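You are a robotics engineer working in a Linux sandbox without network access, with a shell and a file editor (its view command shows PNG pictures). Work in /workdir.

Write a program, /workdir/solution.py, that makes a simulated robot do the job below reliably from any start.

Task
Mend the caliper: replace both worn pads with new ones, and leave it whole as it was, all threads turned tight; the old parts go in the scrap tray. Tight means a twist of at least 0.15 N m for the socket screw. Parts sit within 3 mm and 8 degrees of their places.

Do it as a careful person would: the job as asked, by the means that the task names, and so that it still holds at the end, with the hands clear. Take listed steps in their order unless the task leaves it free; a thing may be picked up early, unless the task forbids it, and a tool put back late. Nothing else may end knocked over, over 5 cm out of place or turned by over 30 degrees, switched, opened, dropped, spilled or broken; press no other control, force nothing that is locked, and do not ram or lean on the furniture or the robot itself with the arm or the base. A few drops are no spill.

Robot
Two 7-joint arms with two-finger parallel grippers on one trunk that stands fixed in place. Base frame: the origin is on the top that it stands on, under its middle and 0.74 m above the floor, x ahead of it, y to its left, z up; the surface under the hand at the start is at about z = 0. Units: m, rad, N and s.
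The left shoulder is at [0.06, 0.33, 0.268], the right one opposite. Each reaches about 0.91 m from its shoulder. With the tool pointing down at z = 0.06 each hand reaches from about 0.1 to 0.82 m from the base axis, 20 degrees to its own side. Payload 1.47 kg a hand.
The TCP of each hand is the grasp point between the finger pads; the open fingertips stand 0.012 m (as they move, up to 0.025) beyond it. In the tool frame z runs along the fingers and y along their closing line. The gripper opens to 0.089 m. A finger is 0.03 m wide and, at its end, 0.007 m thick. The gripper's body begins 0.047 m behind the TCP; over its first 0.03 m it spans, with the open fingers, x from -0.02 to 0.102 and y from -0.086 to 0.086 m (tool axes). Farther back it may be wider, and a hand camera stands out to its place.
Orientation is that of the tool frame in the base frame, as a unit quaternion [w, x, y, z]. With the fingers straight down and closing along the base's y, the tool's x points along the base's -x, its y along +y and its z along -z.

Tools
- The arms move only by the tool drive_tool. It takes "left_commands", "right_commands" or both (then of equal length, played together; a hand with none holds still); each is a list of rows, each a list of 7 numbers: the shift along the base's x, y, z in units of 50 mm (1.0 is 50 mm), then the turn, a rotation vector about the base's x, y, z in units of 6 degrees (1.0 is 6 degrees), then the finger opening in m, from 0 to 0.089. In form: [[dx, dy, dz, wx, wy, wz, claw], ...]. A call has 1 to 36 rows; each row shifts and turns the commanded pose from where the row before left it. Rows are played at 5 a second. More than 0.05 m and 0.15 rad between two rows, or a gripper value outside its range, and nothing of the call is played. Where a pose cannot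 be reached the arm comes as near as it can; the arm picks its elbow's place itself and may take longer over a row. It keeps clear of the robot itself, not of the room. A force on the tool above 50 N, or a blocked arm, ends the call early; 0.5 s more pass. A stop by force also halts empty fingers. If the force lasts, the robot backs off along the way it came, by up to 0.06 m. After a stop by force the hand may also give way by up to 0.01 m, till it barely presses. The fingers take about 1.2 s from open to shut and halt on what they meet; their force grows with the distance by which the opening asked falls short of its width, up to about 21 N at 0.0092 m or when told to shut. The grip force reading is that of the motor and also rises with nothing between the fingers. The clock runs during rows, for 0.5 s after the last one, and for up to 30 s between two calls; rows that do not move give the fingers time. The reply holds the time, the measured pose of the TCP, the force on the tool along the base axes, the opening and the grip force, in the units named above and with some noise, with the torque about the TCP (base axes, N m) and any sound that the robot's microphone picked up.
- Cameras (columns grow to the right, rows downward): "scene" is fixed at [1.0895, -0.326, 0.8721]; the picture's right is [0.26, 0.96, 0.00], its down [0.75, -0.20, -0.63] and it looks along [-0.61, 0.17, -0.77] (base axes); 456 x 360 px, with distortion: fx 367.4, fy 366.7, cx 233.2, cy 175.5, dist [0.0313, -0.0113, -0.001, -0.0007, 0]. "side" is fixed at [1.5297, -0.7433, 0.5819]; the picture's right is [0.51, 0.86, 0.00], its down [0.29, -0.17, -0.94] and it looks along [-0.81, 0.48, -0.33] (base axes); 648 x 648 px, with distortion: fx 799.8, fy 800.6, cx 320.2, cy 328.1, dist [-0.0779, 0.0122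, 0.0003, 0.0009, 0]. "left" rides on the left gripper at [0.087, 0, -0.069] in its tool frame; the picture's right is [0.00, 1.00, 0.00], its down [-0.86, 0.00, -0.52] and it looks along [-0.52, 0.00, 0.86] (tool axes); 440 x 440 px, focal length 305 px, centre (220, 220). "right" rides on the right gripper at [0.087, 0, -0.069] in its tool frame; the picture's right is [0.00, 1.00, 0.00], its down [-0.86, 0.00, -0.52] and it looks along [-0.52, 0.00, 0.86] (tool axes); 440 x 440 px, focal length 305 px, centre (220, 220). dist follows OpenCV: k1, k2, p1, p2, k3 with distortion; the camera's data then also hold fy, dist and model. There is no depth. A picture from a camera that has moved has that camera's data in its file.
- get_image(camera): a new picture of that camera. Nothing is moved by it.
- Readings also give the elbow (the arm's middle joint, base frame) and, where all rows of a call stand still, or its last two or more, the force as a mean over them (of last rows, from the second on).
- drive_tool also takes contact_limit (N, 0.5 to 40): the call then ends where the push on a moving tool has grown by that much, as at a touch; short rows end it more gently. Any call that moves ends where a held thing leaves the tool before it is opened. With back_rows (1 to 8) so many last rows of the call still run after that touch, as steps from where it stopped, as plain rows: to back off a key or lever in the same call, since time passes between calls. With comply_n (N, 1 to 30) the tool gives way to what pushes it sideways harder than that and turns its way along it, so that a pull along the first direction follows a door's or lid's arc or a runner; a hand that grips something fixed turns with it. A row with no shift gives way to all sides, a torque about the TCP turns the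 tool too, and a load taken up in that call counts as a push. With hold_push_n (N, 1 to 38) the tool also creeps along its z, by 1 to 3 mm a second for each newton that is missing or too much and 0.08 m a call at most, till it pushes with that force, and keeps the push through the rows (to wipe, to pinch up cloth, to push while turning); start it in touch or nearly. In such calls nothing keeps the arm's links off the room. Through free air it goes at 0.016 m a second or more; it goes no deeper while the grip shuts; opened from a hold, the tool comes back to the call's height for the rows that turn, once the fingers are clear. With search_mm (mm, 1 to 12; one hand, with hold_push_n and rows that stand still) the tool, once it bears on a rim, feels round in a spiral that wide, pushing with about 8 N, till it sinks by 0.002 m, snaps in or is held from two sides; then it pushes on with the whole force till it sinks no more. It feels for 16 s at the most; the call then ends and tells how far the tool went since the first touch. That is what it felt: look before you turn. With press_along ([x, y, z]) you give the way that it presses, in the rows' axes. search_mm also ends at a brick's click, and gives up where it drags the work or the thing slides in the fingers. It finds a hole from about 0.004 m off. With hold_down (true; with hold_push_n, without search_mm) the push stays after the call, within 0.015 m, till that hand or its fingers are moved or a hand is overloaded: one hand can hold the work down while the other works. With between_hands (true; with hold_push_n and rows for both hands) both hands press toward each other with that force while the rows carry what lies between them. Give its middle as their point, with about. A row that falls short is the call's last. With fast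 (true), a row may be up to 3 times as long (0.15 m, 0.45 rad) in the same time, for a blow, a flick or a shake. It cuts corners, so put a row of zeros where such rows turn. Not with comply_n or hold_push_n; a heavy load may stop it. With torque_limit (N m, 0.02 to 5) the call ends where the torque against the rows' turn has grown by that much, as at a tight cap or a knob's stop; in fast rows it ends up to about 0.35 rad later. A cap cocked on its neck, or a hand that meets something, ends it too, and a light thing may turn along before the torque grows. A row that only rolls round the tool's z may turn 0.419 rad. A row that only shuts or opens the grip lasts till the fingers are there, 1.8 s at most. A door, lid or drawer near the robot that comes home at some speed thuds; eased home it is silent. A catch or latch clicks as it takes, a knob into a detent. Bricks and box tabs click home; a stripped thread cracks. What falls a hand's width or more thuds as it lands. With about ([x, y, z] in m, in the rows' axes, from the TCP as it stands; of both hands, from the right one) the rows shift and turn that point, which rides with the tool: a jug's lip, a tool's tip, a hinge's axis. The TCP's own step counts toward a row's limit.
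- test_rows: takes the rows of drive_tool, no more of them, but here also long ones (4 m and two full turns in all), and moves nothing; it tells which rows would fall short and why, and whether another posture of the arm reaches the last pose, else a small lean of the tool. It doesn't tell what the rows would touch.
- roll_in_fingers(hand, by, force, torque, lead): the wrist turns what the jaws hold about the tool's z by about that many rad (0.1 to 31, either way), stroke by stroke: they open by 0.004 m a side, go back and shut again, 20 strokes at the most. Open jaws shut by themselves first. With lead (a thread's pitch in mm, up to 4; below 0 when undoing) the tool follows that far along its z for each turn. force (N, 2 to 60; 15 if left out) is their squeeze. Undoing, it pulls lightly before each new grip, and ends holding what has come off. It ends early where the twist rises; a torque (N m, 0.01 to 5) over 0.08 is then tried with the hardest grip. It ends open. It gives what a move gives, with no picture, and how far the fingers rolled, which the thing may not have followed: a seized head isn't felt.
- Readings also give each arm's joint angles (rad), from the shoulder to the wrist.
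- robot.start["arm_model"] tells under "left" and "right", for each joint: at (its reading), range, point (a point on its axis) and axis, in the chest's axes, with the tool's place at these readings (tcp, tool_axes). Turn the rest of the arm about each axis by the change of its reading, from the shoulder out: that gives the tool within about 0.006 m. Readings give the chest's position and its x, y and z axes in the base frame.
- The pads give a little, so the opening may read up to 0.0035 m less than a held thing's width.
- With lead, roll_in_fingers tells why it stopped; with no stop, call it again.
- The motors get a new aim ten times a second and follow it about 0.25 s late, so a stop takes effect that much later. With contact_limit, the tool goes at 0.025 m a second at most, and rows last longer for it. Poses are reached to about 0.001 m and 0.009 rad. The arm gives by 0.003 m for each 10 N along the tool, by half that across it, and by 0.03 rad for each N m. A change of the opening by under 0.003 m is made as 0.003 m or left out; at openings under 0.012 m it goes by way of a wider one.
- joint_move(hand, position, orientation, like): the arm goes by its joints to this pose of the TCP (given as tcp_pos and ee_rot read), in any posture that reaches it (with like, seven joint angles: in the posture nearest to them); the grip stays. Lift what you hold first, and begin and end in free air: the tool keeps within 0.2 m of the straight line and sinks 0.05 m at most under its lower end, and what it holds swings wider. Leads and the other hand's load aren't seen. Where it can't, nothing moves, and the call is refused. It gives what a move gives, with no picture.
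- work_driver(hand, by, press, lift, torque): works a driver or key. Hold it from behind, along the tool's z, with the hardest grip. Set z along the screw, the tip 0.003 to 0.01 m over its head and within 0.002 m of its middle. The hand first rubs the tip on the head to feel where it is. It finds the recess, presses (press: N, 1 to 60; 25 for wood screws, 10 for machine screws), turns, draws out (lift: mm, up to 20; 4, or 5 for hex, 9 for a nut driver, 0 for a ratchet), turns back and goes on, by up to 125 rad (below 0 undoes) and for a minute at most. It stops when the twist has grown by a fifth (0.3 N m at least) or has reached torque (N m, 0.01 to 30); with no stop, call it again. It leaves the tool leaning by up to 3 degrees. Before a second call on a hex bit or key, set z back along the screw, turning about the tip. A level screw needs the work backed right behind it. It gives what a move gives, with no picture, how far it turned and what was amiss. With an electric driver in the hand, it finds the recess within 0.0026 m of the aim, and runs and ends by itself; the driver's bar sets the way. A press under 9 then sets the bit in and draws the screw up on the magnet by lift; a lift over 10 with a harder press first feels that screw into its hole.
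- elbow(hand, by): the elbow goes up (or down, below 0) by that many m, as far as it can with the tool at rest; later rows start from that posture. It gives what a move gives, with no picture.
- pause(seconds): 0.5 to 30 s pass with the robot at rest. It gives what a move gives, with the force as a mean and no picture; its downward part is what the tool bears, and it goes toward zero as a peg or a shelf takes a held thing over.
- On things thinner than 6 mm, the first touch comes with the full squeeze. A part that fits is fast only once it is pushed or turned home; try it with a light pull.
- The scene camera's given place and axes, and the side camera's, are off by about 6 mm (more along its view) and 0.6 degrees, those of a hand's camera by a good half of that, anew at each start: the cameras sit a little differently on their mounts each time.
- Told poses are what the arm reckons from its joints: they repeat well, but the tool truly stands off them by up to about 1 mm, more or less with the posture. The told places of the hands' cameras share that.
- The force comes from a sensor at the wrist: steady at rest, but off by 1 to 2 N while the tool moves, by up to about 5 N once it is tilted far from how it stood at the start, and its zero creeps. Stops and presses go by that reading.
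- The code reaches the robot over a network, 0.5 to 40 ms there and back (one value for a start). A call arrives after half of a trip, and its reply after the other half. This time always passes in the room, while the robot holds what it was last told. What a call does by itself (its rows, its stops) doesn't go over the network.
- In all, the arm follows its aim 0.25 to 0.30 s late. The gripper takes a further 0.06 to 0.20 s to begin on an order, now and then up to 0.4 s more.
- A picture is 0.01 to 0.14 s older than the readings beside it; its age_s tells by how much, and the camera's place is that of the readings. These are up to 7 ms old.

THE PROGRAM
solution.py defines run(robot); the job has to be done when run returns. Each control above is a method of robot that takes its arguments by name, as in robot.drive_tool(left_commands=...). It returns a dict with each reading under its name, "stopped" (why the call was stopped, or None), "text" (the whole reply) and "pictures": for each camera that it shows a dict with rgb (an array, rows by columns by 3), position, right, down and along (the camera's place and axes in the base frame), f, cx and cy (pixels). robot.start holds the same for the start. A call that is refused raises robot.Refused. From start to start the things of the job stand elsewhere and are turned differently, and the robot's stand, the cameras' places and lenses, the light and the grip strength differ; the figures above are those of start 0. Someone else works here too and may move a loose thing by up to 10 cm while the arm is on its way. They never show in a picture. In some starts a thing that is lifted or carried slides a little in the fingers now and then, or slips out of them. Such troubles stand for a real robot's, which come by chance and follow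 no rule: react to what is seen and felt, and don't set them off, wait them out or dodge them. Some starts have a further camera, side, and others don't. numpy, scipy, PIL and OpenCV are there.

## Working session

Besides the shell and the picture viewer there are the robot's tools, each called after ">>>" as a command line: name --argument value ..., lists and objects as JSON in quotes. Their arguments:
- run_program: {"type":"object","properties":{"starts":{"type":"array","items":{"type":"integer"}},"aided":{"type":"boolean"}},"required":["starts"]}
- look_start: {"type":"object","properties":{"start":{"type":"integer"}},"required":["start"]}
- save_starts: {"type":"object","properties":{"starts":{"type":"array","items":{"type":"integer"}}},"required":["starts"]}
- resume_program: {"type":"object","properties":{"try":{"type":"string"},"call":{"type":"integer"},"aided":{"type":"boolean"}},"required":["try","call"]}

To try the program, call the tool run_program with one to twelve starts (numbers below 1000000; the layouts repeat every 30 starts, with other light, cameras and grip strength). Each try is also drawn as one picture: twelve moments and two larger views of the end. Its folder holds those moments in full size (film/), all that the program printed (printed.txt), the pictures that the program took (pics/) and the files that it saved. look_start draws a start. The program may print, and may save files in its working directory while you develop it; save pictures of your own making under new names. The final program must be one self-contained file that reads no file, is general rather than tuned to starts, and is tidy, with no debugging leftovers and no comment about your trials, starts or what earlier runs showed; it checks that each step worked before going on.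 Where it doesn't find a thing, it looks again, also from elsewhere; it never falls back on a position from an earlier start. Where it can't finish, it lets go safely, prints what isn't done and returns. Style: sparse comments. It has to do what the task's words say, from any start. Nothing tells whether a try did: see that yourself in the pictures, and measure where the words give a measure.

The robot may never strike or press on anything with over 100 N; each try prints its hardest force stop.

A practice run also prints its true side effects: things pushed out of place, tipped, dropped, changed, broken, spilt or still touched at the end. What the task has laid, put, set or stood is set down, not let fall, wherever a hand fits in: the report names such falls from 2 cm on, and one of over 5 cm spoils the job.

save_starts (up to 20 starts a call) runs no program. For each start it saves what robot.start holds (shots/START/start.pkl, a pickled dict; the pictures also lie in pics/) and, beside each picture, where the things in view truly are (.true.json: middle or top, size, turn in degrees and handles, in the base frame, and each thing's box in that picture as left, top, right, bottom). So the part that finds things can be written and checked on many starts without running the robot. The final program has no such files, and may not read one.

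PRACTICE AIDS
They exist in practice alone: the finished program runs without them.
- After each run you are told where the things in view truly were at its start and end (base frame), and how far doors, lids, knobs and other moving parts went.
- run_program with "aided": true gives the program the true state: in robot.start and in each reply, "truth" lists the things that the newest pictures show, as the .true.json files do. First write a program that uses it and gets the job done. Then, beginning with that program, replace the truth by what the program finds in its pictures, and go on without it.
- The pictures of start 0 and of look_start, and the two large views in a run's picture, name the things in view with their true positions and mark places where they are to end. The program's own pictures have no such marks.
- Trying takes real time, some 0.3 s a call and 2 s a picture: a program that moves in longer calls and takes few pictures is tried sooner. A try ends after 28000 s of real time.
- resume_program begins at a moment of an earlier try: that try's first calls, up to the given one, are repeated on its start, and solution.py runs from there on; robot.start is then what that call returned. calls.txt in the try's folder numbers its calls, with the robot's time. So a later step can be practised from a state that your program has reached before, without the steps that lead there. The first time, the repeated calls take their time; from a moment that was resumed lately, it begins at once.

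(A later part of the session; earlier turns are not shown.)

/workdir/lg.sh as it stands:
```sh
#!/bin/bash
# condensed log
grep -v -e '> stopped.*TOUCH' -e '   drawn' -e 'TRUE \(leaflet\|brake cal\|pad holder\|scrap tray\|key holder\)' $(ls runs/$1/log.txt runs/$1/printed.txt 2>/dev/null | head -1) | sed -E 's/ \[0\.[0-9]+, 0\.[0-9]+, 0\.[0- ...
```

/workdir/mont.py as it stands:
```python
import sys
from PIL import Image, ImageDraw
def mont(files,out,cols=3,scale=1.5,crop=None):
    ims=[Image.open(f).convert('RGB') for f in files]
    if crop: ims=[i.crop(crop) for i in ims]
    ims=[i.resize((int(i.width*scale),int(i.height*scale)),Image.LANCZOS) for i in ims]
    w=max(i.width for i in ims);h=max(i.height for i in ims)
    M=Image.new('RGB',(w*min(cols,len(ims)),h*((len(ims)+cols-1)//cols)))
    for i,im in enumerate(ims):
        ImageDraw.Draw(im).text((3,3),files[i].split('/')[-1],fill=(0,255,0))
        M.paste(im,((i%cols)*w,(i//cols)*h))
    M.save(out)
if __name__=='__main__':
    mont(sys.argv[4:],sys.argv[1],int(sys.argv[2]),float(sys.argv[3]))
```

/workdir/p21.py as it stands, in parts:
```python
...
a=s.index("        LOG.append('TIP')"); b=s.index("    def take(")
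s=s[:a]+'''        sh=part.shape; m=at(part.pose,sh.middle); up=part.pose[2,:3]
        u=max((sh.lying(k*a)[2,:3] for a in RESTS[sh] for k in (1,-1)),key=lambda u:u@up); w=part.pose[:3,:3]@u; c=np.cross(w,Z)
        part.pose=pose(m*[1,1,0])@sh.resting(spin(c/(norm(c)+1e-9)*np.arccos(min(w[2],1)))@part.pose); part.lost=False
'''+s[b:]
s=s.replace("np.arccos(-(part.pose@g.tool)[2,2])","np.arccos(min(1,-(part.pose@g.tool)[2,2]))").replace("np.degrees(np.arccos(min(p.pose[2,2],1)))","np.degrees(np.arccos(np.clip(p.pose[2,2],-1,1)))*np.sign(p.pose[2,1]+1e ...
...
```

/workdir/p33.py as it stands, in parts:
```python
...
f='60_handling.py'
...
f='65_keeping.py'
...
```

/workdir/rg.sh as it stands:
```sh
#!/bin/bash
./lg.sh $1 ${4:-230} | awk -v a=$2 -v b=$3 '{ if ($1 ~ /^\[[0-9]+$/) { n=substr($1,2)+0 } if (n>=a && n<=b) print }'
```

>>> run_program --starts '[276,251,252,253,255,256,257,258,259,260,261,262]'

```text
start 276: the program ran to its end; ended at 880 s after 461 calls; force stops 0; side effects: none; picture: runs/078_start276/film.png
truly, at the start (base frame, m): new brake pad middle [0.79, -0.271, 0.04], turned 112.0 degrees; pad spring middle [0.583, -0.124, 0.099], turned 135.0 degrees; new brake pad middle [0.744, -0.289, 0.04], turned 112.0 degrees; pad spring middle [0.549, -0.158, 0.099], turned 135.0 degrees; retaining bar middle [0.566, -0.141, 0.119], turned 135.0 degrees; socket screw middle [0.607, -0.1, 0.114], turned 135.0 degrees; socket screw middle [0.525, -0.182, 0.114], turned 135.0 degrees; worn pad middle [0.581, -0.126, 0.072], turned 135.0 degrees; worn pad middle [0.55, -0.157, 0.072], turned -45.0 degrees; scrap tray top [0.248, 0.002, 0.004], turned 139.0 degrees; scrap tray middle [0.248, 0.002, 0.015], turned 139.0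 degrees; brake caliper middle [0.566, -0.141, 0.072], turned 135.0 degrees; leaflet middle [0.356, -0.482, 0.133], turned 123.0 degrees
truly, at the end (base frame, m): new brake pad middle [0.58, -0.128, 0.072], turned 135.0 degrees; pad spring middle [0.583, -0.126, 0.099], turned 135.0 degrees; new brake pad middle [0.552, -0.155, 0.072], turned -45.0 degrees; pad spring middle [0.55, -0.159, 0.099], turned 134.0 degrees; retaining bar middle [0.566, -0.141, 0.119], turned 135.0 degrees; socket screw middle [0.607, -0.1, 0.114], turned -28.0 degrees; socket screw middle [0.525, -0.182, 0.114], turned -56.0 degrees; worn pad middle [0.221, 0.027, 0.009], turned -131.0 degrees; worn pad middle [0.27, -0.017, 0.009], turned 49.0 degrees; scrap tray top [0.248, 0.002, 0.004], turned 139.0 degrees; hex key middle [0.621, -0.409, 0.054], turned -121.0 degrees; key holder middle [0.591, -0.391, 0.018], turned 149.0 degrees; pad holder middle [0.767, -0.28, 0.013], turned 112.0 degrees; leaflet middle [0.356, -0.482, 0.133], turned 123.0 degrees; brake caliper middle [0.566, -0.141, 0.072], turned 135.0 degrees
ALL DONE

start 251: the program ran to its end; ended at 900 s after 475 calls; force stops 0; side effects: none; picture: runs/078_start251/film.png
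truly, at the start (base frame, m): new brake pad middle [0.791, -0.253, 0.04], turned 135.0 degrees; pad spring middle [0.583, -0.124, 0.099], turned 135.0 degrees; new brake pad middle [0.756, -0.287, 0.04], turned 135.0 degrees; pad spring middle [0.549, -0.158, 0.099], turned 135.0 degrees; retaining bar middle [0.566, -0.141, 0.119], turned 135.0 degrees; socket screw middle [0.607, -0.1, 0.114], turned 135.0 degrees; socket screw middle [0.525, -0.182, 0.114], turned 135.0 degrees; worn pad middle [0.582, -0.125, 0.072], turned 135.0 degrees; worn pad middle [0.55, -0.157, 0.072], turned -45.0 degrees; scrap tray top [0.248, 0.05, 0.004], turned 102.0 degrees; leaflet middle [0.362, -0.462, 0.133], turned 126.0 degrees; scrap tray middle [0.248, 0.05, 0.015], turned 102.0 degrees; brake caliper middle [0.566, -0.141, 0.072], turned 135.0 degrees; hex key middle [0.702, -0.408, 0.054], turned -105.0 degrees
truly, at the end (base frame, m): new brake pad middle [0.58, -0.127, 0.072], turned 135.0 degrees; pad spring middle [0.583, -0.124, 0.099], turned 135.0 degrees; new brake pad middle [0.553, -0.155, 0.072], turned -45.0 degrees; pad spring middle [0.55, -0.158, 0.099], turned 135.0 degrees; retaining bar middle [0.566, -0.14, 0.119], turned 135.0 degrees; socket screw middle [0.607, -0.1, 0.114], turned -30.0 degrees; socket screw middle [0.525, -0.182, 0.114], turned -20.0 degrees; worn pad middle [0.278, 0.056, 0.009], turned -79.0 degrees; worn pad middle [0.205, 0.041, 0.009], turned 102.0 degrees; scrap tray top [0.248, 0.05, 0.004], turned 102.0 degrees; hex key middle [0.703, -0.408, 0.054], turned -105.0 degrees; key holder middle [0.669, -0.399, 0.018], turned 164.0 degrees; pad holder middle [0.774, -0.269, 0.013], turned 135.0 degrees; brake caliper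 middle [0.566, -0.141, 0.072], turned 135.0 degrees; leaflet middle [0.362, -0.462, 0.133], turned 126.0 degrees
ALL DONE

start 252: the program ran to its end; ended at 874 s after 457 calls; force stops 0; side effects: none; picture: runs/078_start252/film.png
truly, at the start (base frame, m): new brake pad middle [0.772, -0.414, 0.04], turned 118.0 degrees; pad spring middle [0.512, -0.195, 0.099], turned 135.0 degrees; new brake pad middle [0.729, -0.438, 0.04], turned 118.0 degrees; pad spring middle [0.478, -0.229, 0.099], turned 135.0 degrees; retaining bar middle [0.495, -0.212, 0.119], turned 135.0 degrees; socket screw middle [0.536, -0.171, 0.114], turned 135.0 degrees; socket screw middle [0.454, -0.253, 0.114], turned 135.0 degrees; worn pad middle [0.511, -0.196, 0.072], turned 135.0 degrees; worn pad middle [0.479, -0.228, 0.072], turned -45.0 degrees; scrap tray top [0.166, -0.051, 0.004], turned 138.0 degrees; leaflet middle [0.353, -0.497, 0.133], turned 135.0 degrees; hex key middle [0.607, -0.529, 0.054], turned -165.0 degrees; brake caliper middle [0.495, -0.212, 0.072], turned 135.0 degrees; key holder middle [0.598, -0.495, 0.018], turned 105.0 degrees
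truly, at the end (base frame, m): new brake pad middle [0.509, -0.199, 0.072], turned 135.0 degrees; pad spring middle [0.512, -0.195, 0.099], turned -45.0 degrees; new brake pad middle [0.482, -0.226, 0.072], turned -45.0 degrees; pad spring middle [0.479, -0.229, 0.099], turned 135.0 degrees; retaining bar middle [0.496, -0.212, 0.119], turned 135.0 degrees; socket screw middle [0.536, -0.171, 0.114], turned -99.0 degrees; socket screw middle [0.454, -0.253, 0.114], turned -49.0 degrees; worn pad middle [0.189, -0.073, 0.009], turned -132.0 degrees; worn pad middle [0.131, -0.02, 0.009], turned 49.0 degrees; scrap tray top [0.166, -0.051, 0.004], turned 138.0 degrees; hex key middle [0.605, -0.528, 0.054], turned -166.0 degrees; key holder middle [0.598, -0.495, 0.018], turned 104.0 degrees; pad holder middle [0.751, -0.425, 0.013], turned 118.0 degrees; leaflet middle [0.353, -0.497, 0.133], turned 135.0 degrees; brake caliper middle [0.495, -0.212, 0.072], turned 135.0 degrees
[154 329s] TROUBLE the arm has come into an awkward posture
ALL DONE

start 253: the program ran to its end; ended at 881 s after 469 calls; force stops 0; side effects: none; picture: runs/078_start253/film.png
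truly, at the start (base frame, m): new brake pad middle [0.462, 0.578, 0.04], turned -105.0 degrees; pad spring middle [0.266, 0.441, 0.099], turned -135.0 degrees; new brake pad middle [0.51, 0.566, 0.04], turned -105.0 degrees; pad spring middle [0.3, 0.407, 0.099], turned -135.0 degrees; retaining bar middle [0.283, 0.424, 0.119], turned -135.0 degrees; socket screw middle [0.242, 0.465, 0.114], turned -135.0 degrees; socket screw middle [0.324, 0.383, 0.114], turned -135.0 degrees; worn pad middle [0.267, 0.44, 0.072], turned -135.0 degrees; worn pad middle [0.299, 0.408, 0.072], turned 45.0 degrees; scrap tray top [0.156, 0.123, 0.004], turned -143.0 degrees; brake caliper middle [0.283, 0.424, 0.072], turned -135.0 degrees; pad holder middle [0.484, 0.573, 0.013], turned -105.0 degrees; scrap tray middle [0.156, 0.123, 0.015], turned -143.0 degrees; leaflet middle [0.59, 0.193, 0.133], turned -127.0 degrees
truly, at the end (base frame, m): new brake pad middle [0.27, 0.438, 0.072], turned -135.0 degrees; pad spring middle [0.267, 0.442, 0.099], turned -135.0 degrees; new brake pad middle [0.296, 0.411, 0.072], turned 45.0 degrees; pad spring middle [0.3, 0.407, 0.099], turned 45.0 degrees; retaining bar middle [0.283, 0.424, 0.119], turned -135.0 degrees; socket screw middle [0.241, 0.465, 0.114], turned 54.0 degrees; socket screw middle [0.324, 0.383, 0.114], turned 79.0 degrees; worn pad middle [0.119, 0.095, 0.009], turned 125.0 degrees; worn pad middle [0.18, 0.141, 0.009], turned -53.0 degrees; scrap tray top [0.156, 0.123, 0.004], turned -143.0 degrees; hex key middle [0.651, 0.563, 0.054], turned -43.0 degrees; key holder middle [0.627, 0.536, 0.018], turned -132.0 degrees; pad holder middle [0.484, 0.573, 0.013], turned -105.0 degrees; leaflet middle [0.59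, 0.193, 0.133], turned -127.0 degrees; brake caliper middle [0.283, 0.424, 0.072], turned -135.0 degrees
ALL DONE

start 255: the program ran to its end; ended at 918 s after 500 calls; force stops 0; side effects: none; picture: runs/078_start255/film.png
truly, at the start (base frame, m): new brake pad middle [0.466, -0.072, 0.04], turned 39.0 degrees; pad spring middle [0.583, 0.125, 0.099], turned 45.0 degrees; new brake pad middle [0.436, -0.034, 0.04], turned 39.0 degrees; pad spring middle [0.549, 0.159, 0.099], turned 45.0 degrees; retaining bar middle [0.566, 0.142, 0.119], turned 45.0 degrees; socket screw middle [0.607, 0.101, 0.114], turned 45.0 degrees; socket screw middle [0.525, 0.183, 0.114], turned 45.0 degrees; worn pad middle [0.581, 0.126, 0.072], turned 45.0 degrees; worn pad middle [0.55, 0.157, 0.072], turned -135.0 degrees; scrap tray top [0.782, 0.37, 0.004], turned 22.0 degrees; hex key middle [0.257, 0.056, 0.054], turned 156.0 degrees; pad holder middle [0.452, -0.054, 0.013], turned 39.0 degrees; key holder middle [0.271, 0.088, 0.018], turned 66.0 degrees; leaflet middle [0.411, 0.437, 0.133], turned 27.0 degrees; brake caliper middle [0.566, 0.142, 0.072], turned 45.0 degrees
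truly, at the end (base frame, m): new brake pad middle [0.58, 0.128, 0.072], turned 45.0 degrees; pad spring middle [0.583, 0.125, 0.099], turned 45.0 degrees; new brake pad middle [0.553, 0.155, 0.072], turned -135.0 degrees; pad spring middle [0.55, 0.159, 0.099], turned 45.0 degrees; retaining bar middle [0.566, 0.141, 0.119], turned 45.0 degrees; socket screw middle [0.607, 0.1, 0.114], turned -129.0 degrees; socket screw middle [0.525, 0.183, 0.114], turned -118.0 degrees; worn pad middle [0.818, 0.385, 0.009], turned 112.0 degrees; worn pad middle [0.757, 0.359, 0.009], turned -69.0 degrees; scrap tray top [0.782, 0.37, 0.004], turned 22.0 degrees; hex key middle [0.256, 0.056, 0.054], turned 157.0 degrees; key holder middle [0.271, 0.088, 0.018], turned 66.0 degrees; pad holder middle [0.451, -0.053, 0.013], turned 39.0 degrees; brake caliper middle [0.566, 0.142, 0.072], turned 45.0 degrees; leaflet middle [0.411, 0.437, 0.133], turned 27.0 degrees
ALL DONE

start 256: the program ran to its end; ended at 1550 s after 808 calls; force stops 0; side effects: none; picture: runs/078_start256/film.png
truly, at the start (base frame, m): new brake pad middle [0.275, -0.014, 0.04], turned 42.0 degrees; pad spring middle [0.512, 0.195, 0.099], turned 45.0 degrees; new brake pad middle [0.242, 0.022, 0.04], turned 42.0 degrees; pad spring middle [0.478, 0.229, 0.099], turned 45.0 degrees; retaining bar middle [0.495, 0.212, 0.119], turned 45.0 degrees; socket screw middle [0.536, 0.171, 0.114], turned 45.0 degrees; socket screw middle [0.454, 0.253, 0.114], turned 45.0 degrees; worn pad middle [0.511, 0.196, 0.072], turned 45.0 degrees; worn pad middle [0.479, 0.228, 0.072], turned -135.0 degrees; scrap tray top [0.635, 0.504, 0.004], turned 79.0 degrees; brake caliper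 middle [0.495, 0.212, 0.072], turned 45.0 degrees; leaflet middle [0.305, 0.529, 0.133], turned 40.0 degrees; pad holder middle [0.26, 0.003, 0.013], turned 42.0 degrees; hex key middle [0.186, 0.172, 0.054], turned 171.0 degrees; scrap tray middle [0.635, 0.504, 0.015], turned 79.0 degrees; key holder middle [0.191, 0.207, 0.018], turned 81.0 degrees
truly, at the end (base frame, m): new brake pad middle [0.509, 0.198, 0.072], turned 45.0 degrees; pad spring middle [0.512, 0.195, 0.099], turned 44.0 degrees; new brake pad middle [0.482, 0.225, 0.072], turned -135.0 degrees; pad spring middle [0.479, 0.229, 0.099], turned 45.0 degrees; retaining bar middle [0.495, 0.212, 0.119], turned 45.0 degrees; socket screw middle [0.537, 0.171, 0.114], turned 33.0 degrees; socket screw middle [0.454, 0.253, 0.114], turned -110.0 degrees; worn pad middle [0.642, 0.54, 0.009], turned 169.0 degrees; worn pad middle [0.629, 0.475, 0.009], turned -12.0 degrees; scrap tray top [0.635, 0.504, 0.004], turned 79.0 degrees; hex key middle [0.179, 0.177, 0.054], turned 168.0 degrees; key holder middle [0.185, 0.212, 0.018], turned 78.0 degrees; pad holder middle [0.259, 0.003, 0.013], turned 42.0 degrees; brake caliper middle [0.495, 0.212, 0.072], turned 45.0 degrees; leaflet middle [0.305, 0.529, 0.133], turned 40.0 degrees
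[399 739s] TROUBLE the arm has come into an awkward posture
[421 770s] TROUBLE the key has slipped out of the fingers
[557 1043s] TROUBLE the key is not back in its holder
ALL DONE

start 257: the program crashed; ended at 302 s after 135 calls; force stops 0; side effects: none; picture: runs/078_start257/film.png
truly, at the start (base frame, m): new brake pad middle [0.261, -0.02, 0.04], turned 32.0 degrees; pad spring middle [0.512, 0.195, 0.099], turned 45.0 degrees; new brake pad middle [0.235, 0.022, 0.04], turned 32.0 degrees; pad spring middle [0.478, 0.229, 0.099], turned 45.0 degrees; retaining bar middle [0.495, 0.212, 0.119], turned 45.0 degrees; socket screw middle [0.536, 0.171, 0.114], turned 45.0 degrees; socket screw middle [0.454, 0.253, 0.114], turned 45.0 degrees; worn pad middle [0.511, 0.196, 0.072], turned 45.0 degrees; worn pad middle [0.479, 0.228, 0.072], turned -135.0 degrees; scrap tray top [0.605, 0.467, 0.004], turned 46.0 degrees; leaflet middle [0.312, 0.539, 0.133], turned 60.0 degrees; scrap tray middle [0.605, 0.467, 0.015], turned 46.0 degrees; hex key middle [0.146, 0.091, 0.054], turned 136.0 degrees; brake caliper middle [0.495, 0.212, 0.072], turned 45.0 degrees; pad holder middle [0.249, 0.0, 0.013], turned 32.0 degrees; key holder middle [0.17, 0.116, 0.018], turned 46.0 degrees
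truly, at the end (base frame, m): new brake pad middle [0.261, -0.02, 0.04], turned 32.0 degrees; pad spring middle [0.512, 0.195, 0.099], turned 45.0 degrees; new brake pad middle [0.235, 0.022, 0.04], turned 32.0 degrees; pad spring middle [0.478, 0.229, 0.099], turned 45.0 degrees; retaining bar middle [0.495, 0.212, 0.119], turned 45.0 degrees; socket screw middle [0.536, 0.171, 0.114], turned 45.0 degrees; socket screw middle [0.454, 0.253, 0.114], turned 45.0 degrees; worn pad middle [0.511, 0.196, 0.072], turned 45.0 degrees; worn pad middle [0.479, 0.228, 0.072], turned -135.0 degrees; scrap tray top [0.605, 0.467, 0.004], turned 46.0 degrees; leaflet middle [0.312, 0.539, 0.133], turned 60.0 degrees
[27 59s] TROUBLE the leaflet is not to be seen
Traceback (most recent call last):
  File "solution.py", line 2108, in run
    return dev_run(robot)
  File "solution.py", line 2095, in dev_run
    job = Job(Spy(robot)); job.attempt(job.prepare); first = 0; save_state(job, 0)
                           ~~~~~~~~~~~^^^^^^^^^^^^^
  File "solution.py", line 2001, in attempt
    return step()
  File "solution.py", line 1887, in prepare
    self.find_leaflet()
    ~~~~~~~~~~~~~~~~~^^
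  File "solution.py", line 995, in find_leaflet
    raise Trouble('the leaflet is not to be seen')
<run_path>.Trouble: the leaflet is not to be seen

start 258: the program ran to its end; ended at 1051 s after 554 calls; force stops 0; side effects: none; picture: runs/078_start258/film.png
truly, at the start (base frame, m): new brake pad middle [0.778, -0.368, 0.04], turned 122.0 degrees; pad spring middle [0.512, -0.195, 0.099], turned 135.0 degrees; new brake pad middle [0.737, -0.394, 0.04], turned 122.0 degrees; pad spring middle [0.478, -0.229, 0.099], turned 135.0 degrees; retaining bar middle [0.495, -0.212, 0.119], turned 135.0 degrees; socket screw middle [0.536, -0.171, 0.114], turned 135.0 degrees; socket screw middle [0.454, -0.253, 0.114], turned 135.0 degrees; worn pad middle [0.511, -0.196, 0.072], turned 135.0 degrees; worn pad middle [0.479, -0.228, 0.072], turned -45.0 degrees; scrap tray top [0.227, -0.066, 0.004], turned 164.0 degrees; leaflet middle [0.299, -0.537, 0.133], turned 121.0 degrees; brake caliper middle [0.495, -0.212, 0.072], turned 135.0 degrees; scrap tray middle [0.227, -0.066, 0.015], turned 164.0 degrees; hex key middle [0.712, -0.56, 0.054], turned -113.0 degrees
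truly, at the end (base frame, m): new brake pad middle [0.508, -0.198, 0.072], turned 135.0 degrees; pad spring middle [0.511, -0.195, 0.099], turned 135.0 degrees; new brake pad middle [0.481, -0.225, 0.072], turned -45.0 degrees; pad spring middle [0.478, -0.229, 0.099], turned 135.0 degrees; retaining bar middle [0.495, -0.212, 0.119], turned 135.0 degrees; socket screw middle [0.536, -0.171, 0.114], turned -99.0 degrees; socket screw middle [0.454, -0.253, 0.114], turned -96.0 degrees; worn pad middle [0.262, -0.077, 0.009], turned 74.0 degrees; worn pad middle [0.191, -0.055, 0.009], turned 73.0 degrees; scrap tray top [0.227, -0.066, 0.004], turned 164.0 degrees; hex key middle [0.71, -0.557, 0.054], turned -113.0 degrees; key holder middle [0.678, -0.544, 0.018], turned 157.0 degrees; pad holder middle [0.758, -0.38, 0.013], turned 123.0 degrees; leaflet middle [0.299, -0.537, 0.133], turned 121.0 degrees; brake caliper middle [0.495, -0.212, 0.072], turned 135.0 degrees
[368 681s] TROUBLE the key has slipped out of the fingers
ALL DONE

start 259: the program ran to its end; ended at 870 s after 459 calls; force stops 0; side effects: none; picture: runs/078_start259/film.png
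truly, at the start (base frame, m): new brake pad middle [0.767, -0.364, 0.04], turned 155.0 degrees; pad spring middle [0.583, -0.124, 0.099], turned 135.0 degrees; new brake pad middle [0.746, -0.409, 0.04], turned 155.0 degrees; pad spring middle [0.549, -0.158, 0.099], turned 135.0 degrees; retaining bar middle [0.566, -0.141, 0.119], turned 135.0 degrees; socket screw middle [0.607, -0.1, 0.114], turned 135.0 degrees; socket screw middle [0.525, -0.182, 0.114], turned 135.0 degrees; worn pad middle [0.582, -0.125, 0.072], turned 135.0 degrees; worn pad middle [0.55, -0.157, 0.072], turned -45.0 degrees; scrap tray top [0.309, 0.028, 0.004], turned 113.0 degrees; leaflet middle [0.344, -0.472, 0.133], turned 137.0 degrees; scrap tray middle [0.309, 0.028, 0.015], turned 113.0 degrees; hex key middle [0.592, -0.47, 0.054], turned -133.0 degrees; brake caliper middle [0.566, -0.141, 0.072], turned 135.0 degrees; key holder middle [0.566, -0.446, 0.018], turned 137.0 degrees
truly, at the end (base frame, m): new brake pad middle [0.579, -0.128, 0.072], turned 135.0 degrees; pad spring middle [0.583, -0.124, 0.099], turned 135.0 degrees; new brake pad middle [0.553, -0.155, 0.072], turned -45.0 degrees; pad spring middle [0.55, -0.159, 0.099], turned 135.0 degrees; retaining bar middle [0.566, -0.141, 0.119], turned 135.0 degrees; socket screw middle [0.607, -0.1, 0.114], turned 48.0 degrees; socket screw middle [0.525, -0.182, 0.114], turned 167.0 degrees; worn pad middle [0.324, -0.007, 0.009], turned 23.0 degrees; worn pad middle [0.292, 0.067, 0.009], turned 23.0 degrees; scrap tray top [0.309, 0.028, 0.004], turned 113.0 degrees; hex key middle [0.589, -0.469, 0.054], turned -133.0 degrees; key holder middle [0.564, -0.444, 0.018], turned 137.0 degrees; leaflet middle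 [0.344, -0.472, 0.133], turned 137.0 degrees; pad holder middle [0.757, -0.385, 0.013], turned 155.0 degrees; brake caliper middle [0.566, -0.141, 0.072], turned 135.0 degrees
ALL DONE

start 260: the program ran to its end; ended at 864 s after 449 calls; force stops 0; side effects: none; picture: runs/078_start260/film.png
truly, at the start (base frame, m): new brake pad middle [0.455, -0.083, 0.04], turned 47.0 degrees; pad spring middle [0.583, 0.124, 0.099], turned 45.0 degrees; new brake pad middle [0.419, -0.05, 0.04], turned 47.0 degrees; pad spring middle [0.549, 0.158, 0.099], turned 45.0 degrees; retaining bar middle [0.566, 0.141, 0.119], turned 45.0 degrees; socket screw middle [0.607, 0.1, 0.114], turned 45.0 degrees; socket screw middle [0.525, 0.182, 0.114], turned 45.0 degrees; worn pad middle [0.581, 0.126, 0.072], turned 45.0 degrees; worn pad middle [0.55, 0.157, 0.072], turned -135.0 degrees; scrap tray top [0.733, 0.486, 0.004], turned 55.0 degrees; hex key middle [0.275, 0.038, 0.054], turned 109.0 degrees; leaflet middle [0.34, 0.467, 0.133], turned 38.0 degrees; key holder middle [0.308, 0.05, 0.018], turned 19.0 degrees; pad holder middle [0.439, -0.068, 0.013], turned 47.0 degrees; brake caliper middle [0.566, 0.141, 0.072], turned 45.0 degrees
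truly, at the end (base frame, m): new brake pad middle [0.579, 0.128, 0.072], turned 45.0 degrees; pad spring middle [0.583, 0.124, 0.099], turned 45.0 degrees; new brake pad middle [0.552, 0.155, 0.072], turned -135.0 degrees; pad spring middle [0.55, 0.158, 0.099], turned 45.0 degrees; retaining bar middle [0.567, 0.141, 0.119], turned 45.0 degrees; socket screw middle [0.607, 0.1, 0.114], turned -137.0 degrees; socket screw middle [0.525, 0.182, 0.114], turned -123.0 degrees; worn pad middle [0.754, 0.516, 0.009], turned 145.0 degrees; worn pad middle [0.717, 0.462, 0.009], turned -34.0 degrees; scrap tray top [0.733, 0.486, 0.004], turned 55.0 degrees; hex key middle [0.276, 0.036, 0.054], turned 109.0 degrees; key holder middle [0.308, 0.05, 0.018], turned 19.0 degrees; pad holder middle [0.437, -0.067, 0.013], turned 47.0 degrees; brake caliper middle [0.566, 0.141, 0.072], turned 45.0 degrees
ALL DONE

start 261: the program ran to its end; ended at 883 s after 464 calls; force stops 0; side effects: none; picture: runs/078_start261/film.png
truly, at the start (base frame, m): new brake pad middle [0.473, 0.677, 0.04], turned -137.0 degrees; pad spring middle [0.266, 0.441, 0.099], turned -135.0 degrees; new brake pad middle [0.506, 0.641, 0.04], turned -137.0 degrees; pad spring middle [0.3, 0.407, 0.099], turned -135.0 degrees; retaining bar middle [0.283, 0.424, 0.119], turned -135.0 degrees; socket screw middle [0.242, 0.465, 0.114], turned -135.0 degrees; socket screw middle [0.324, 0.383, 0.114], turned -135.0 degrees; worn pad middle [0.267, 0.44, 0.072], turned -135.0 degrees; worn pad middle [0.299, 0.408, 0.072], turned 45.0 degrees; scrap tray top [0.146, 0.1, 0.004], turned -143.0 degrees; leaflet middle [0.594, 0.187, 0.133], turned -131.0 degrees;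 scrap tray middle [0.146, 0.1, 0.015], turned -143.0 degrees
truly, at the end (base frame, m): new brake pad middle [0.296, 0.41, 0.072], turned 45.0 degrees; pad spring middle [0.266, 0.44, 0.099], turned -135.0 degrees; new brake pad middle [0.269, 0.438, 0.072], turned -135.0 degrees; pad spring middle [0.3, 0.406, 0.099], turned -135.0 degrees; retaining bar middle [0.283, 0.424, 0.119], turned -135.0 degrees; socket screw middle [0.242, 0.465, 0.114], turned -20.0 degrees; socket screw middle [0.324, 0.383, 0.114], turned -117.0 degrees; worn pad middle [0.17, 0.116, 0.009], turned 127.0 degrees; worn pad middle [0.116, 0.078, 0.009], turned -53.0 degrees; scrap tray top [0.146, 0.1, 0.004], turned -143.0 degrees; hex key middle [0.56, 0.561, 0.054], turned -15.0 degrees; key holder middle [0.551, 0.527, 0.018], turned -105.0 degrees; pad holder middle [0.488, 0.66, 0.013], turned -137.0 degrees; brake caliper middle [0.283, 0.424, 0.072], turned -135.0 degrees; leaflet middle [0.594, 0.187, 0.133], turned -131.0 degrees
ALL DONE

start 262: the program ran to its end; ended at 927 s after 462 calls; force stops 0; side effects: none; picture: runs/078_start262/film.png
truly, at the start (base frame, m): new brake pad middle [0.063, -0.182, 0.04], turned -38.0 degrees; pad spring middle [0.266, -0.441, 0.099], turned -45.0 degrees; new brake pad middle [0.093, -0.143, 0.04], turned -38.0 degrees; pad spring middle [0.3, -0.407, 0.099], turned -45.0 degrees; retaining bar middle [0.283, -0.424, 0.119], turned -45.0 degrees; socket screw middle [0.242, -0.465, 0.114], turned -45.0 degrees; socket screw middle [0.324, -0.383, 0.114], turned -45.0 degrees; worn pad middle [0.267, -0.44, 0.072], turned -45.0 degrees; worn pad middle [0.299, -0.408, 0.072], turned 135.0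 degrees; scrap tray top [0.59, -0.604, 0.004], turned -11.0 degrees; hex key middle [0.138, -0.045, 0.054], turned 74.0 degrees; leaflet middle [0.531, -0.115, 0.133], turned -35.0 degrees; key holder middle [0.171, -0.054, 0.018], turned -16.0 degrees
truly, at the end (base frame, m): new brake pad middle [0.269, -0.438, 0.072], turned -45.0 degrees; pad spring middle [0.267, -0.441, 0.099], turned -45.0 degrees; new brake pad middle [0.296, -0.411, 0.072], turned 135.0 degrees; pad spring middle [0.299, -0.407, 0.099], turned -45.0 degrees; retaining bar middle [0.283, -0.424, 0.119], turned -45.0 degrees; socket screw middle [0.242, -0.465, 0.114], turned 8.0 degrees; socket screw middle [0.324, -0.383, 0.114], turned 117.0 degrees; worn pad middle [0.582, -0.647, 0.009], turned 171.0 degrees; worn pad middle [0.596, -0.573, 0.009], turned -11.0 degrees; scrap tray top [0.59, -0.604, 0.004], turned -11.0 degrees; hex key middle [0.14, -0.046, 0.054], turned 74.0 degrees; key holder middle [0.173, -0.055, 0.018], turned -15.0 degrees; pad holder middle [0.076, -0.165, 0.013], turned -38.0 degrees; leaflet middle [0.531, -0.115, 0.133], turned -35.0 degrees; brake caliper middle [0.283, -0.424, 0.072], turned -45.0 degrees
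ALL DONE
```

>>> resume_program --try "077_start241" --call 632

```text
start 241: the program ran to its end; ended at 3065 s after 1157 calls; force stops 4, the hardest at 53 N; side effects: none; picture: runs/079_start241/film.png
truly, at the start (base frame, m): new brake pad middle [0.142, -0.235, 0.04], turned -45.0 degrees; pad spring middle [0.266, -0.441, 0.099], turned -45.0 degrees; new brake pad middle [0.176, -0.2, 0.04], turned -45.0 degrees; pad spring middle [0.3, -0.407, 0.099], turned -45.0 degrees; retaining bar middle [0.283, -0.424, 0.119], turned -45.0 degrees; socket screw middle [0.242, -0.465, 0.114], turned -45.0 degrees; worn pad middle [0.267, -0.44, 0.072], turned -45.0 degrees; worn pad middle [0.299, -0.408, 0.072], turned 135.0 degrees; scrap tray top [0.639, -0.56, 0.004], turned -58.0 degrees; hex key middle [0.183, -0.07, 0.054], turned 65.0 degrees; key holder middle [0.215, -0.085, 0.018], turned -25.0 degrees; leaflet middle [0.455, -0.269, 0.133], turned -44.0 degrees
truly, at the end (base frame, m): new brake pad middle [0.27, -0.438, 0.072], turned -45.0 degrees; pad spring middle [0.268, -0.441, 0.099], turned -45.0 degrees; new brake pad middle [0.296, -0.41, 0.072], turned 135.0 degrees; pad spring middle [0.299, -0.407, 0.099], turned -45.0 degrees; retaining bar middle [0.455, -0.558, 0.012], turned -81.0 degrees; socket screw middle [0.465, -0.524, 0.005], turned -180.0 degrees; socket screw middle [0.648, -0.623, 0.012], turned -79.0 degrees; worn pad middle [0.616, -0.576, 0.009], turned -58.0 degrees; worn pad middle [0.671, -0.54, 0.009], turned 122.0 degrees; scrap tray top [0.639, -0.56, 0.004], turned -58.0 degrees; scrap tray middle [0.639, -0.56, 0.015], turned -58.0 degrees; brake caliper middle [0.283,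 -0.424, 0.072], turned -45.0 degrees; leaflet middle [0.469, -0.235, 0.133], turned -41.0 degrees
[633 1132s] TROUBLE the key has slipped out of the fingers
[1347 2448s] TROUBLE the screw 2 is not in the bar
[1513 2697s] TROUBLE the screw 2 could not be gripped
^^^^^^^^^^^^^^^^^^^^^^^^^^^^^^
  File "solution.py", line 1212, in take
    self.lose(part, 'could not be gripped')
    ~~~~~~~~~^^^^^^^^^^^^^^^^^^^^^^^^^^^^^^
  File "solution.py", line 899, in lose
    raise Trouble(f'the {part.name} {reason}')
<run_path>.Trouble: the screw 2 could not be gripped
```

```bash
cd /workdir; ./rg.sh 078_start257 0 30 200 | grep -v -e travel; ./rg.sh 079_start241 1340 1560 220 | grep -v -e travel -e settle -e stroke -e poised -e 'other posture' -e felt | head -60; grep -n 'force' runs/079_start241/log.txt | cut -c1-250 | head
```

```text
[11 20s] other posture [-1.157 -0.115 -0.12 1.581 -0.086 1.428 0.295] [-1.2896 -0.117 -0. 1.5862 -0.072 1.4214 0.2829] [-1.1571 -0.1179 -0.1196 1.5859 -0.0892 1.4226 0.2952]
[14 20s] leaflet 1 0.2888 [ 0.4197 -1.081 ] 126.0
[14 20s] leaflet 11 0.4344 [ 0.2197 -0.8743] -48.0
[16 24s] leaflet 2 0.373 [ 0.1283 -0.8463] -48.0
[16 24s] leaflet 12 0.4442 [ 0.105 -0.7663] -45.0
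[18 31s] leaflet 3 0.3905 [ 0.241 -1.021] 12.0
[18 31s] leaflet 13 0.3346 [ 0.6423 -0.675 ] -30.0
[20 36s] leaflet 4 0.3905 [ 0.241 -1.021] 12.0
[20 36s] leaflet 14 0.3289 [ 0.2297 -0.1623] 45.0
[22 43s] leaflet 5 0.2712 [ 0.2117 -0.8877] -45.0
[22 43s] leaflet 15 0.3433 [ 0.1997 -0.1917] 45.0
[24 50s] leaflet 6 0.268 [ 0.2117 -0.8877] -45.0
[24 50s] leaflet 16 0.3455 [ 0.1997 -0.1917] 45.0
[27 59s] leaflet 7 0.2695 [-0.2563 -1.2397] 9.0
[27 59s] leaflet 17 0.3455 [ 0.1997 -0.1917] 45.0
[27 59s] TROUBLE the leaflet is not to be seen
[1341 2442s] lowered key -0.0006 T [1.4 0.1 0.9] [ 0.2 -0.2 -0.6 -2.9 -2.4 0.9]
[1342 2442s] locate holder 0.828 [ 0. -0.1 0. -1.8 0.5 1.8]
[1347 2448s] screw 0.2791 [ -0.6 -3.8 -0. -0.8 -1.3 -18. ]
[1347 2448s] TROUBLE the screw 2 is not in the bar
[1355 2461s] spot screw 2 [(0.0, 0.0), (0.5, 0.3), (1.1, 0.64), (0.83, 0.58), (0.76, 0.49), (0.95, 0.7), (1.1, 0.73), (0.57, 0.39)]
[1361 2472s] spot screw 2 [(0.0, 0.0), (0.5, 0.32), (0.44, 0.31), (0.91, 0.57), (0.27, 0.15), (0.95, 0.7), (1.07, 0.65), (1.06, 0.65), (1.06, 0.65), (0.69, 0.45)]
[1361 2472s] hunt screw 2 1.0692 0.6503 None [ 0.327 -0.4469 0.0852] [[0.15, -0.14, -0.98], [-0.68, 0.7, -0.21], [0.72, 0.69, 0.01]]
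[1369 2484s] spot screw 2 [(0.0, 0.0), (0.45, 0.31), (0.72, 0.44), (0.95, 0.69), (0.55, 0.38), (0.77, 0.6), (1.02, 0.71), (1.01, 0.72), (1.01, 0.72)]
[1376 2496s] spot screw 2 [(0.0, 0.0), (0.49, 0.25), (0.68, 0.43), (0.46, 0.31), (0.43, 0.28), (0.62, 0.42), (0.68, 0.46)]
[1376 2496s] hunt screw 2 0.6807 0.4333 None [ 0.1102 -0.3479 0.0045] [[0.07, 0.1, -0.99], [-0.8, 0.6, -0.0], [0.6, 0.79, 0.12]]
[1382 2506s] spot screw 2 [(0.0, 0.0), (1.09, 0.7), (0.69, 0.52), (0.7, 0.44), (0.8, 0.64)]
[1388 2517s] spot screw 2 [(0.0, 0.0), (1.19, 0.68), (0.84, 0.57), (0.86, 0.4), (0.85, 0.52)]
[1388 2517s] hunt screw 2 1.1863 0.6818 None [ 0.4646 -0.5242 0.0046] [[0.0, -0.12, -0.99], [1.0, 0.04, 0.0], [0.04, -0.99, 0.12]]
[1394 2527s] spot screw 2 [(0.0, 0.0), (0.56, 0.45), (0.9, 0.67), (0.89, 0.64), (0.92, 0.67), (0.41, 0.34)]
[1400 2536s] spot screw 2 [(0.0, 0.0), (0.47, 0.26), (0.71, 0.46), (0.13, 0.08), (0.91, 0.61), (0.5, 0.34)]
[1400 2536s] hunt screw 2 0.9081 0.6065 None [ 0.2502 -0.3043 0.0278] [[-0.44, -0.9, 0.0], [-0.9, 0.44, -0.0], [0.0, -0.0, -1.0]]
[1406 2547s] spot screw 2 [(0.0, 0.0), (1.06, 0.63), (0.81, 0.59), (0.96, 0.58), (0.88, 0.68), (0.88, 0.62)]
[1412 2557s] spot screw 2 [(0.0, 0.0), (1.22, 0.68), (0.57, 0.44), (0.98, 0.49), (0.74, 0.48), (1.06, 0.77)]
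[1412 2557s] hunt screw 2 1.2233 0.6772 None [ 0.4647 -0.5241 0.0048] [[0.01, -0.12, -0.99], [1.0, 0.05, -0.0], [0.05, -0.99, 0.12]]
[1418 2565s] spot screw 2 [(0.0, 0.0), (0.47, 0.25), (0.94, 0.7), (0.37, 0.2), (0.72, 0.59), (0.89, 0.6)]
[1424 2574s] spot screw 2 [(0.0, 0.0), (0.47, 0.26), (0.44, 0.21), (0.88, 0.58), (0.78, 0.43), (0.82, 0.6), (0.92, 0.55), (0.48, 0.35)]
[1424 2574s] hunt screw 2 0.9244 0.5522 None [ 0.3058 -0.4684 0.0851] [[0.13, 0.12, -0.98], [0.66, -0.75, -0.0], [-0.74, -0.65, -0.17]]
[1430 2582s] spot screw 2 [(0.0, 0.0), (0.43, 0.25), (0.81, 0.49), (0.76, 0.55), (0.54, 0.37), (0.45, 0.38)]
[1434 2586s] spot screw 2 [(0.0, 0.0), (0.87, 0.55), (0.6, 0.49), (0.8, 0.5), (0.72, 0.54), (1.2, 0.7)]
[1434 2586s] hunt screw 2 1.1961 0.6983 None [ 0.1756 -0.383 0.0339] [[0.72, 0.35, -0.6], [-0.49, 0.87, -0.07], [0.49, 0.35, 0.8]]
[1440 2598s] spot screw 2 [(0.0, 0.0), (0.81, 0.49), (0.69, 0.59), (0.69, 0.46), (0.48, 0.48), (0.58, 0.45)]
[1446 2608s] spot screw 2 [(0.0, 0.0), (1.2, 0.69), (0.82, 0.6), (0.86, 0.46), (0.67, 0.44), (0.95, 0.64)]
[1446 2608s] hunt screw 2 1.2001 0.6883 None [ 0.4643 -0.5241 0.0049] [[0.01, -0.12, -0.99], [1.0, 0.04, 0.0], [0.04, -0.99, 0.12]]
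[1452 2618s] spot screw 2 [(0.0, 0.0), (0.26, 0.17), (0.67, 0.48), (0.28, 0.17), (0.61, 0.53), (0.16, 0.13)]
[1452 2618s] take screw 2 0.013 [ 0.33 -0. -0.95] [ 0.2415 -0.4654 0.1269]
[1455 2629s] locate screw 2 0.8333 [-0. 0.3 0. 0.2 0. -5.9]
[1457 2630s] locate screw 2 0.7222 [-0.5 0.6 0.1 -0. 0. -5.3]
[1459 2633s] missed Tc 0.0221 [ -0.7 0.5 -18.9 1.6 1.1 -4. ] [3.2 0.8 3.5]
[1462 2636s] take screw 2 0.013 [ 0.33 -0. -0.95] [ 0.2415 -0.4654 0.1269]
[1464 2640s] locate screw 2 0.7778 [ 0.5 -0.5 -0. 0.2 0. 14.2]
[1466 2641s] locate screw 2 0.7037 [ 0.3 0.3 0. 0. 0. -1.3]
[1468 2644s] missed Tc 0.0221 [ 0.1 0.6 -16. -3.3 0.4 1.8] [3.3 0.8 3.6]
[1471 2646s] take screw 2 0.013 [ 0.48 0. -0.87] [ 0.2415 -0.4654 0.1269]
[1473 2651s] locate screw 2 0.7407 [-0.3 -0.2 -0. -0.1 -0. -3.8]
[1475 2653s] locate screw 2 0.7778 [ 0.1 -0.2 0. -0.2 -0. 5.4]
[1478 2657s] missed Tc 0.0221 [ -0.3 0.3 -17.6 0.1 0.4 4.2] [3.1 0.9 3.4]
[1481 2660s] take screw 2 0.013 [ 0.33 -0. -0.95] [ 0.2415 -0.4654 0.1269]
[1483 2664s] locate screw 2 0.7778 [-0. -0.1 0. 0. 0. 0.8]
[1485 2665s] locate screw 2 0.7593 [ 0.2 -0.2 0.1 -0.1 -0. -4.8]
[1487 2667s] missed Tc 0.0216 [ -0.3 -0.2 -18.8 -2.9 -1.3 -3.4] [2.7 1.1 3.5]
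[1490 2670s] take screw 2 0.013 [ 0.48 0. -0.87] [ 0.2415 -0.4654 0.1269]
[1492 2675s] locate screw 2 0.7593 [-0.2 0.4 0. -0.3 -0. -3.9]
[1494 2676s] locate screw 2 0.7593 [ 0. 0.2 -0. -0.2 -0. 2.2]
[1499 2682s] missed Tc 0.0221 [ -0.5 -0.5 -13.5 5.1 3.6 4.7] [2.4 0.7 2.8]
[1502 2684s] take screw 2 0.013 [ 0.48 0. -0.87] [ 0.2415 -0.4654 0.1269]
[1504 2689s] locate screw 2 0.7593 [-0.1 -0.4 0. -0. -0. -4.1]
[1506 2690s] locate screw 2 0.7593 [ 0.5 -0.1 0. -0.1 -0. 6.6]
[1510 2694s] missed Tc 0.0221 [ 0.2 0.2 -17.6 -1.7 -3.4 -1. ] [2.4 1.2 3. ]
[1513 2697s] TROUBLE the screw 2 could not be gripped
[1521 2708s] spot screw 2 [(0.0, 0.0), (0.88, 0.49), (0.69, 0.51), (0.84, 0.53), (0.82, 0.58), (0.7, 0.53)]
[1527 2721s] spot screw 2 [(0.0, 0.0), (1.29, 0.73), (0.67, 0.48), (0.83, 0.41), (0.7, 0.46)]
[1527 2721s] hunt screw 2 1.2899 0.732 None [ 0.4647 -0.5242 0.0048] [[0.01, -0.12, -0.99], [1.0, 0.04, -0.0], [0.04, -0.99, 0.12]]
[1527 2721s] take screw 2 0.013 [ 0.33 -0. -0.95] [ 0.2415 -0.4654 0.1269]
[1530 2728s] locate screw 2 0.7778 [ 0.1 0.1 0. -0.1 -0. 12.2]
[1532 2730s] locate screw 2 0.7037 [ 0.2 -0.1 0.1 0.1 0. -8.4]
92:[753 1311s]   <drive_tool> stopped in row 3 (right hand): the force on the tool passed its limit 
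93:[753 1311s] lowered key 0.0234 stopped in row 3 (right hand): the force on the tool passed its limit  [0.3 0.8 6.5] [  0.9   0.2  23.4  30.5 -13.   11. ]
152:[809 1369s]   <drive_tool> stopped in row 1 (right hand): the force on the tool passed its limit 
153:[809 1369s] set_down the arm was stopped: stopped in row 1 (right hand): the force on the tool passed its limit at 50 N (the readings are from after the stop); the commanded pose is now the measured one
156:[814 1379s]   <drive_tool> stopped in row 1 (right hand): the force on the tool passed its limit 
157:[814 1379s] set_down the arm was stopped: stopped in row 1 (right hand): the force on the tool passed its limit at 50 N (the readings are from after the stop); the commanded pose is now the measured one
202:[860 1432s]   <drive_tool> stopped in row 9 (right hand): the force on the tool passed its limit 
```

```bash
cd /workdir && ls runs/078_start257/pics | grep png | head -20; grep -n get_image runs/078_start257/calls.txt | head -12; python3 - <<'EOF'
from mont import mont
import glob
fs=sorted(glob.glob('runs/078_start257/pics/*.png'),key=lambda f:int(f.split('/')[-1].split('_')[0]))
mont(fs[:12],'v/a.png',4,0.9)
EOF
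```

```text
000_left.png
000_right.png
000_scene.png
000_side.png
005_left.png
009_right.png
011_scene.png
012_side.png
014_right.png
015_scene.png
016_side.png
018_right.png
021_right.png
024_right.png
027_right.png
030_right.png
034_right.png
038_left.png
043_right.png
046_scene.png
4:4 5.7 s get_image
7:7 11.5 s get_image
9:9 15.8 s get_image
10:10 15.9 s get_image
12:12 20.0 s get_image
13:13 20.0 s get_image
14:14 20.0 s get_image
16:16 24.5 s get_image
18:18 31.0 s get_image
20:20 36.5 s get_image
22:22 42.8 s get_image
24:24 49.8 s get_image
```

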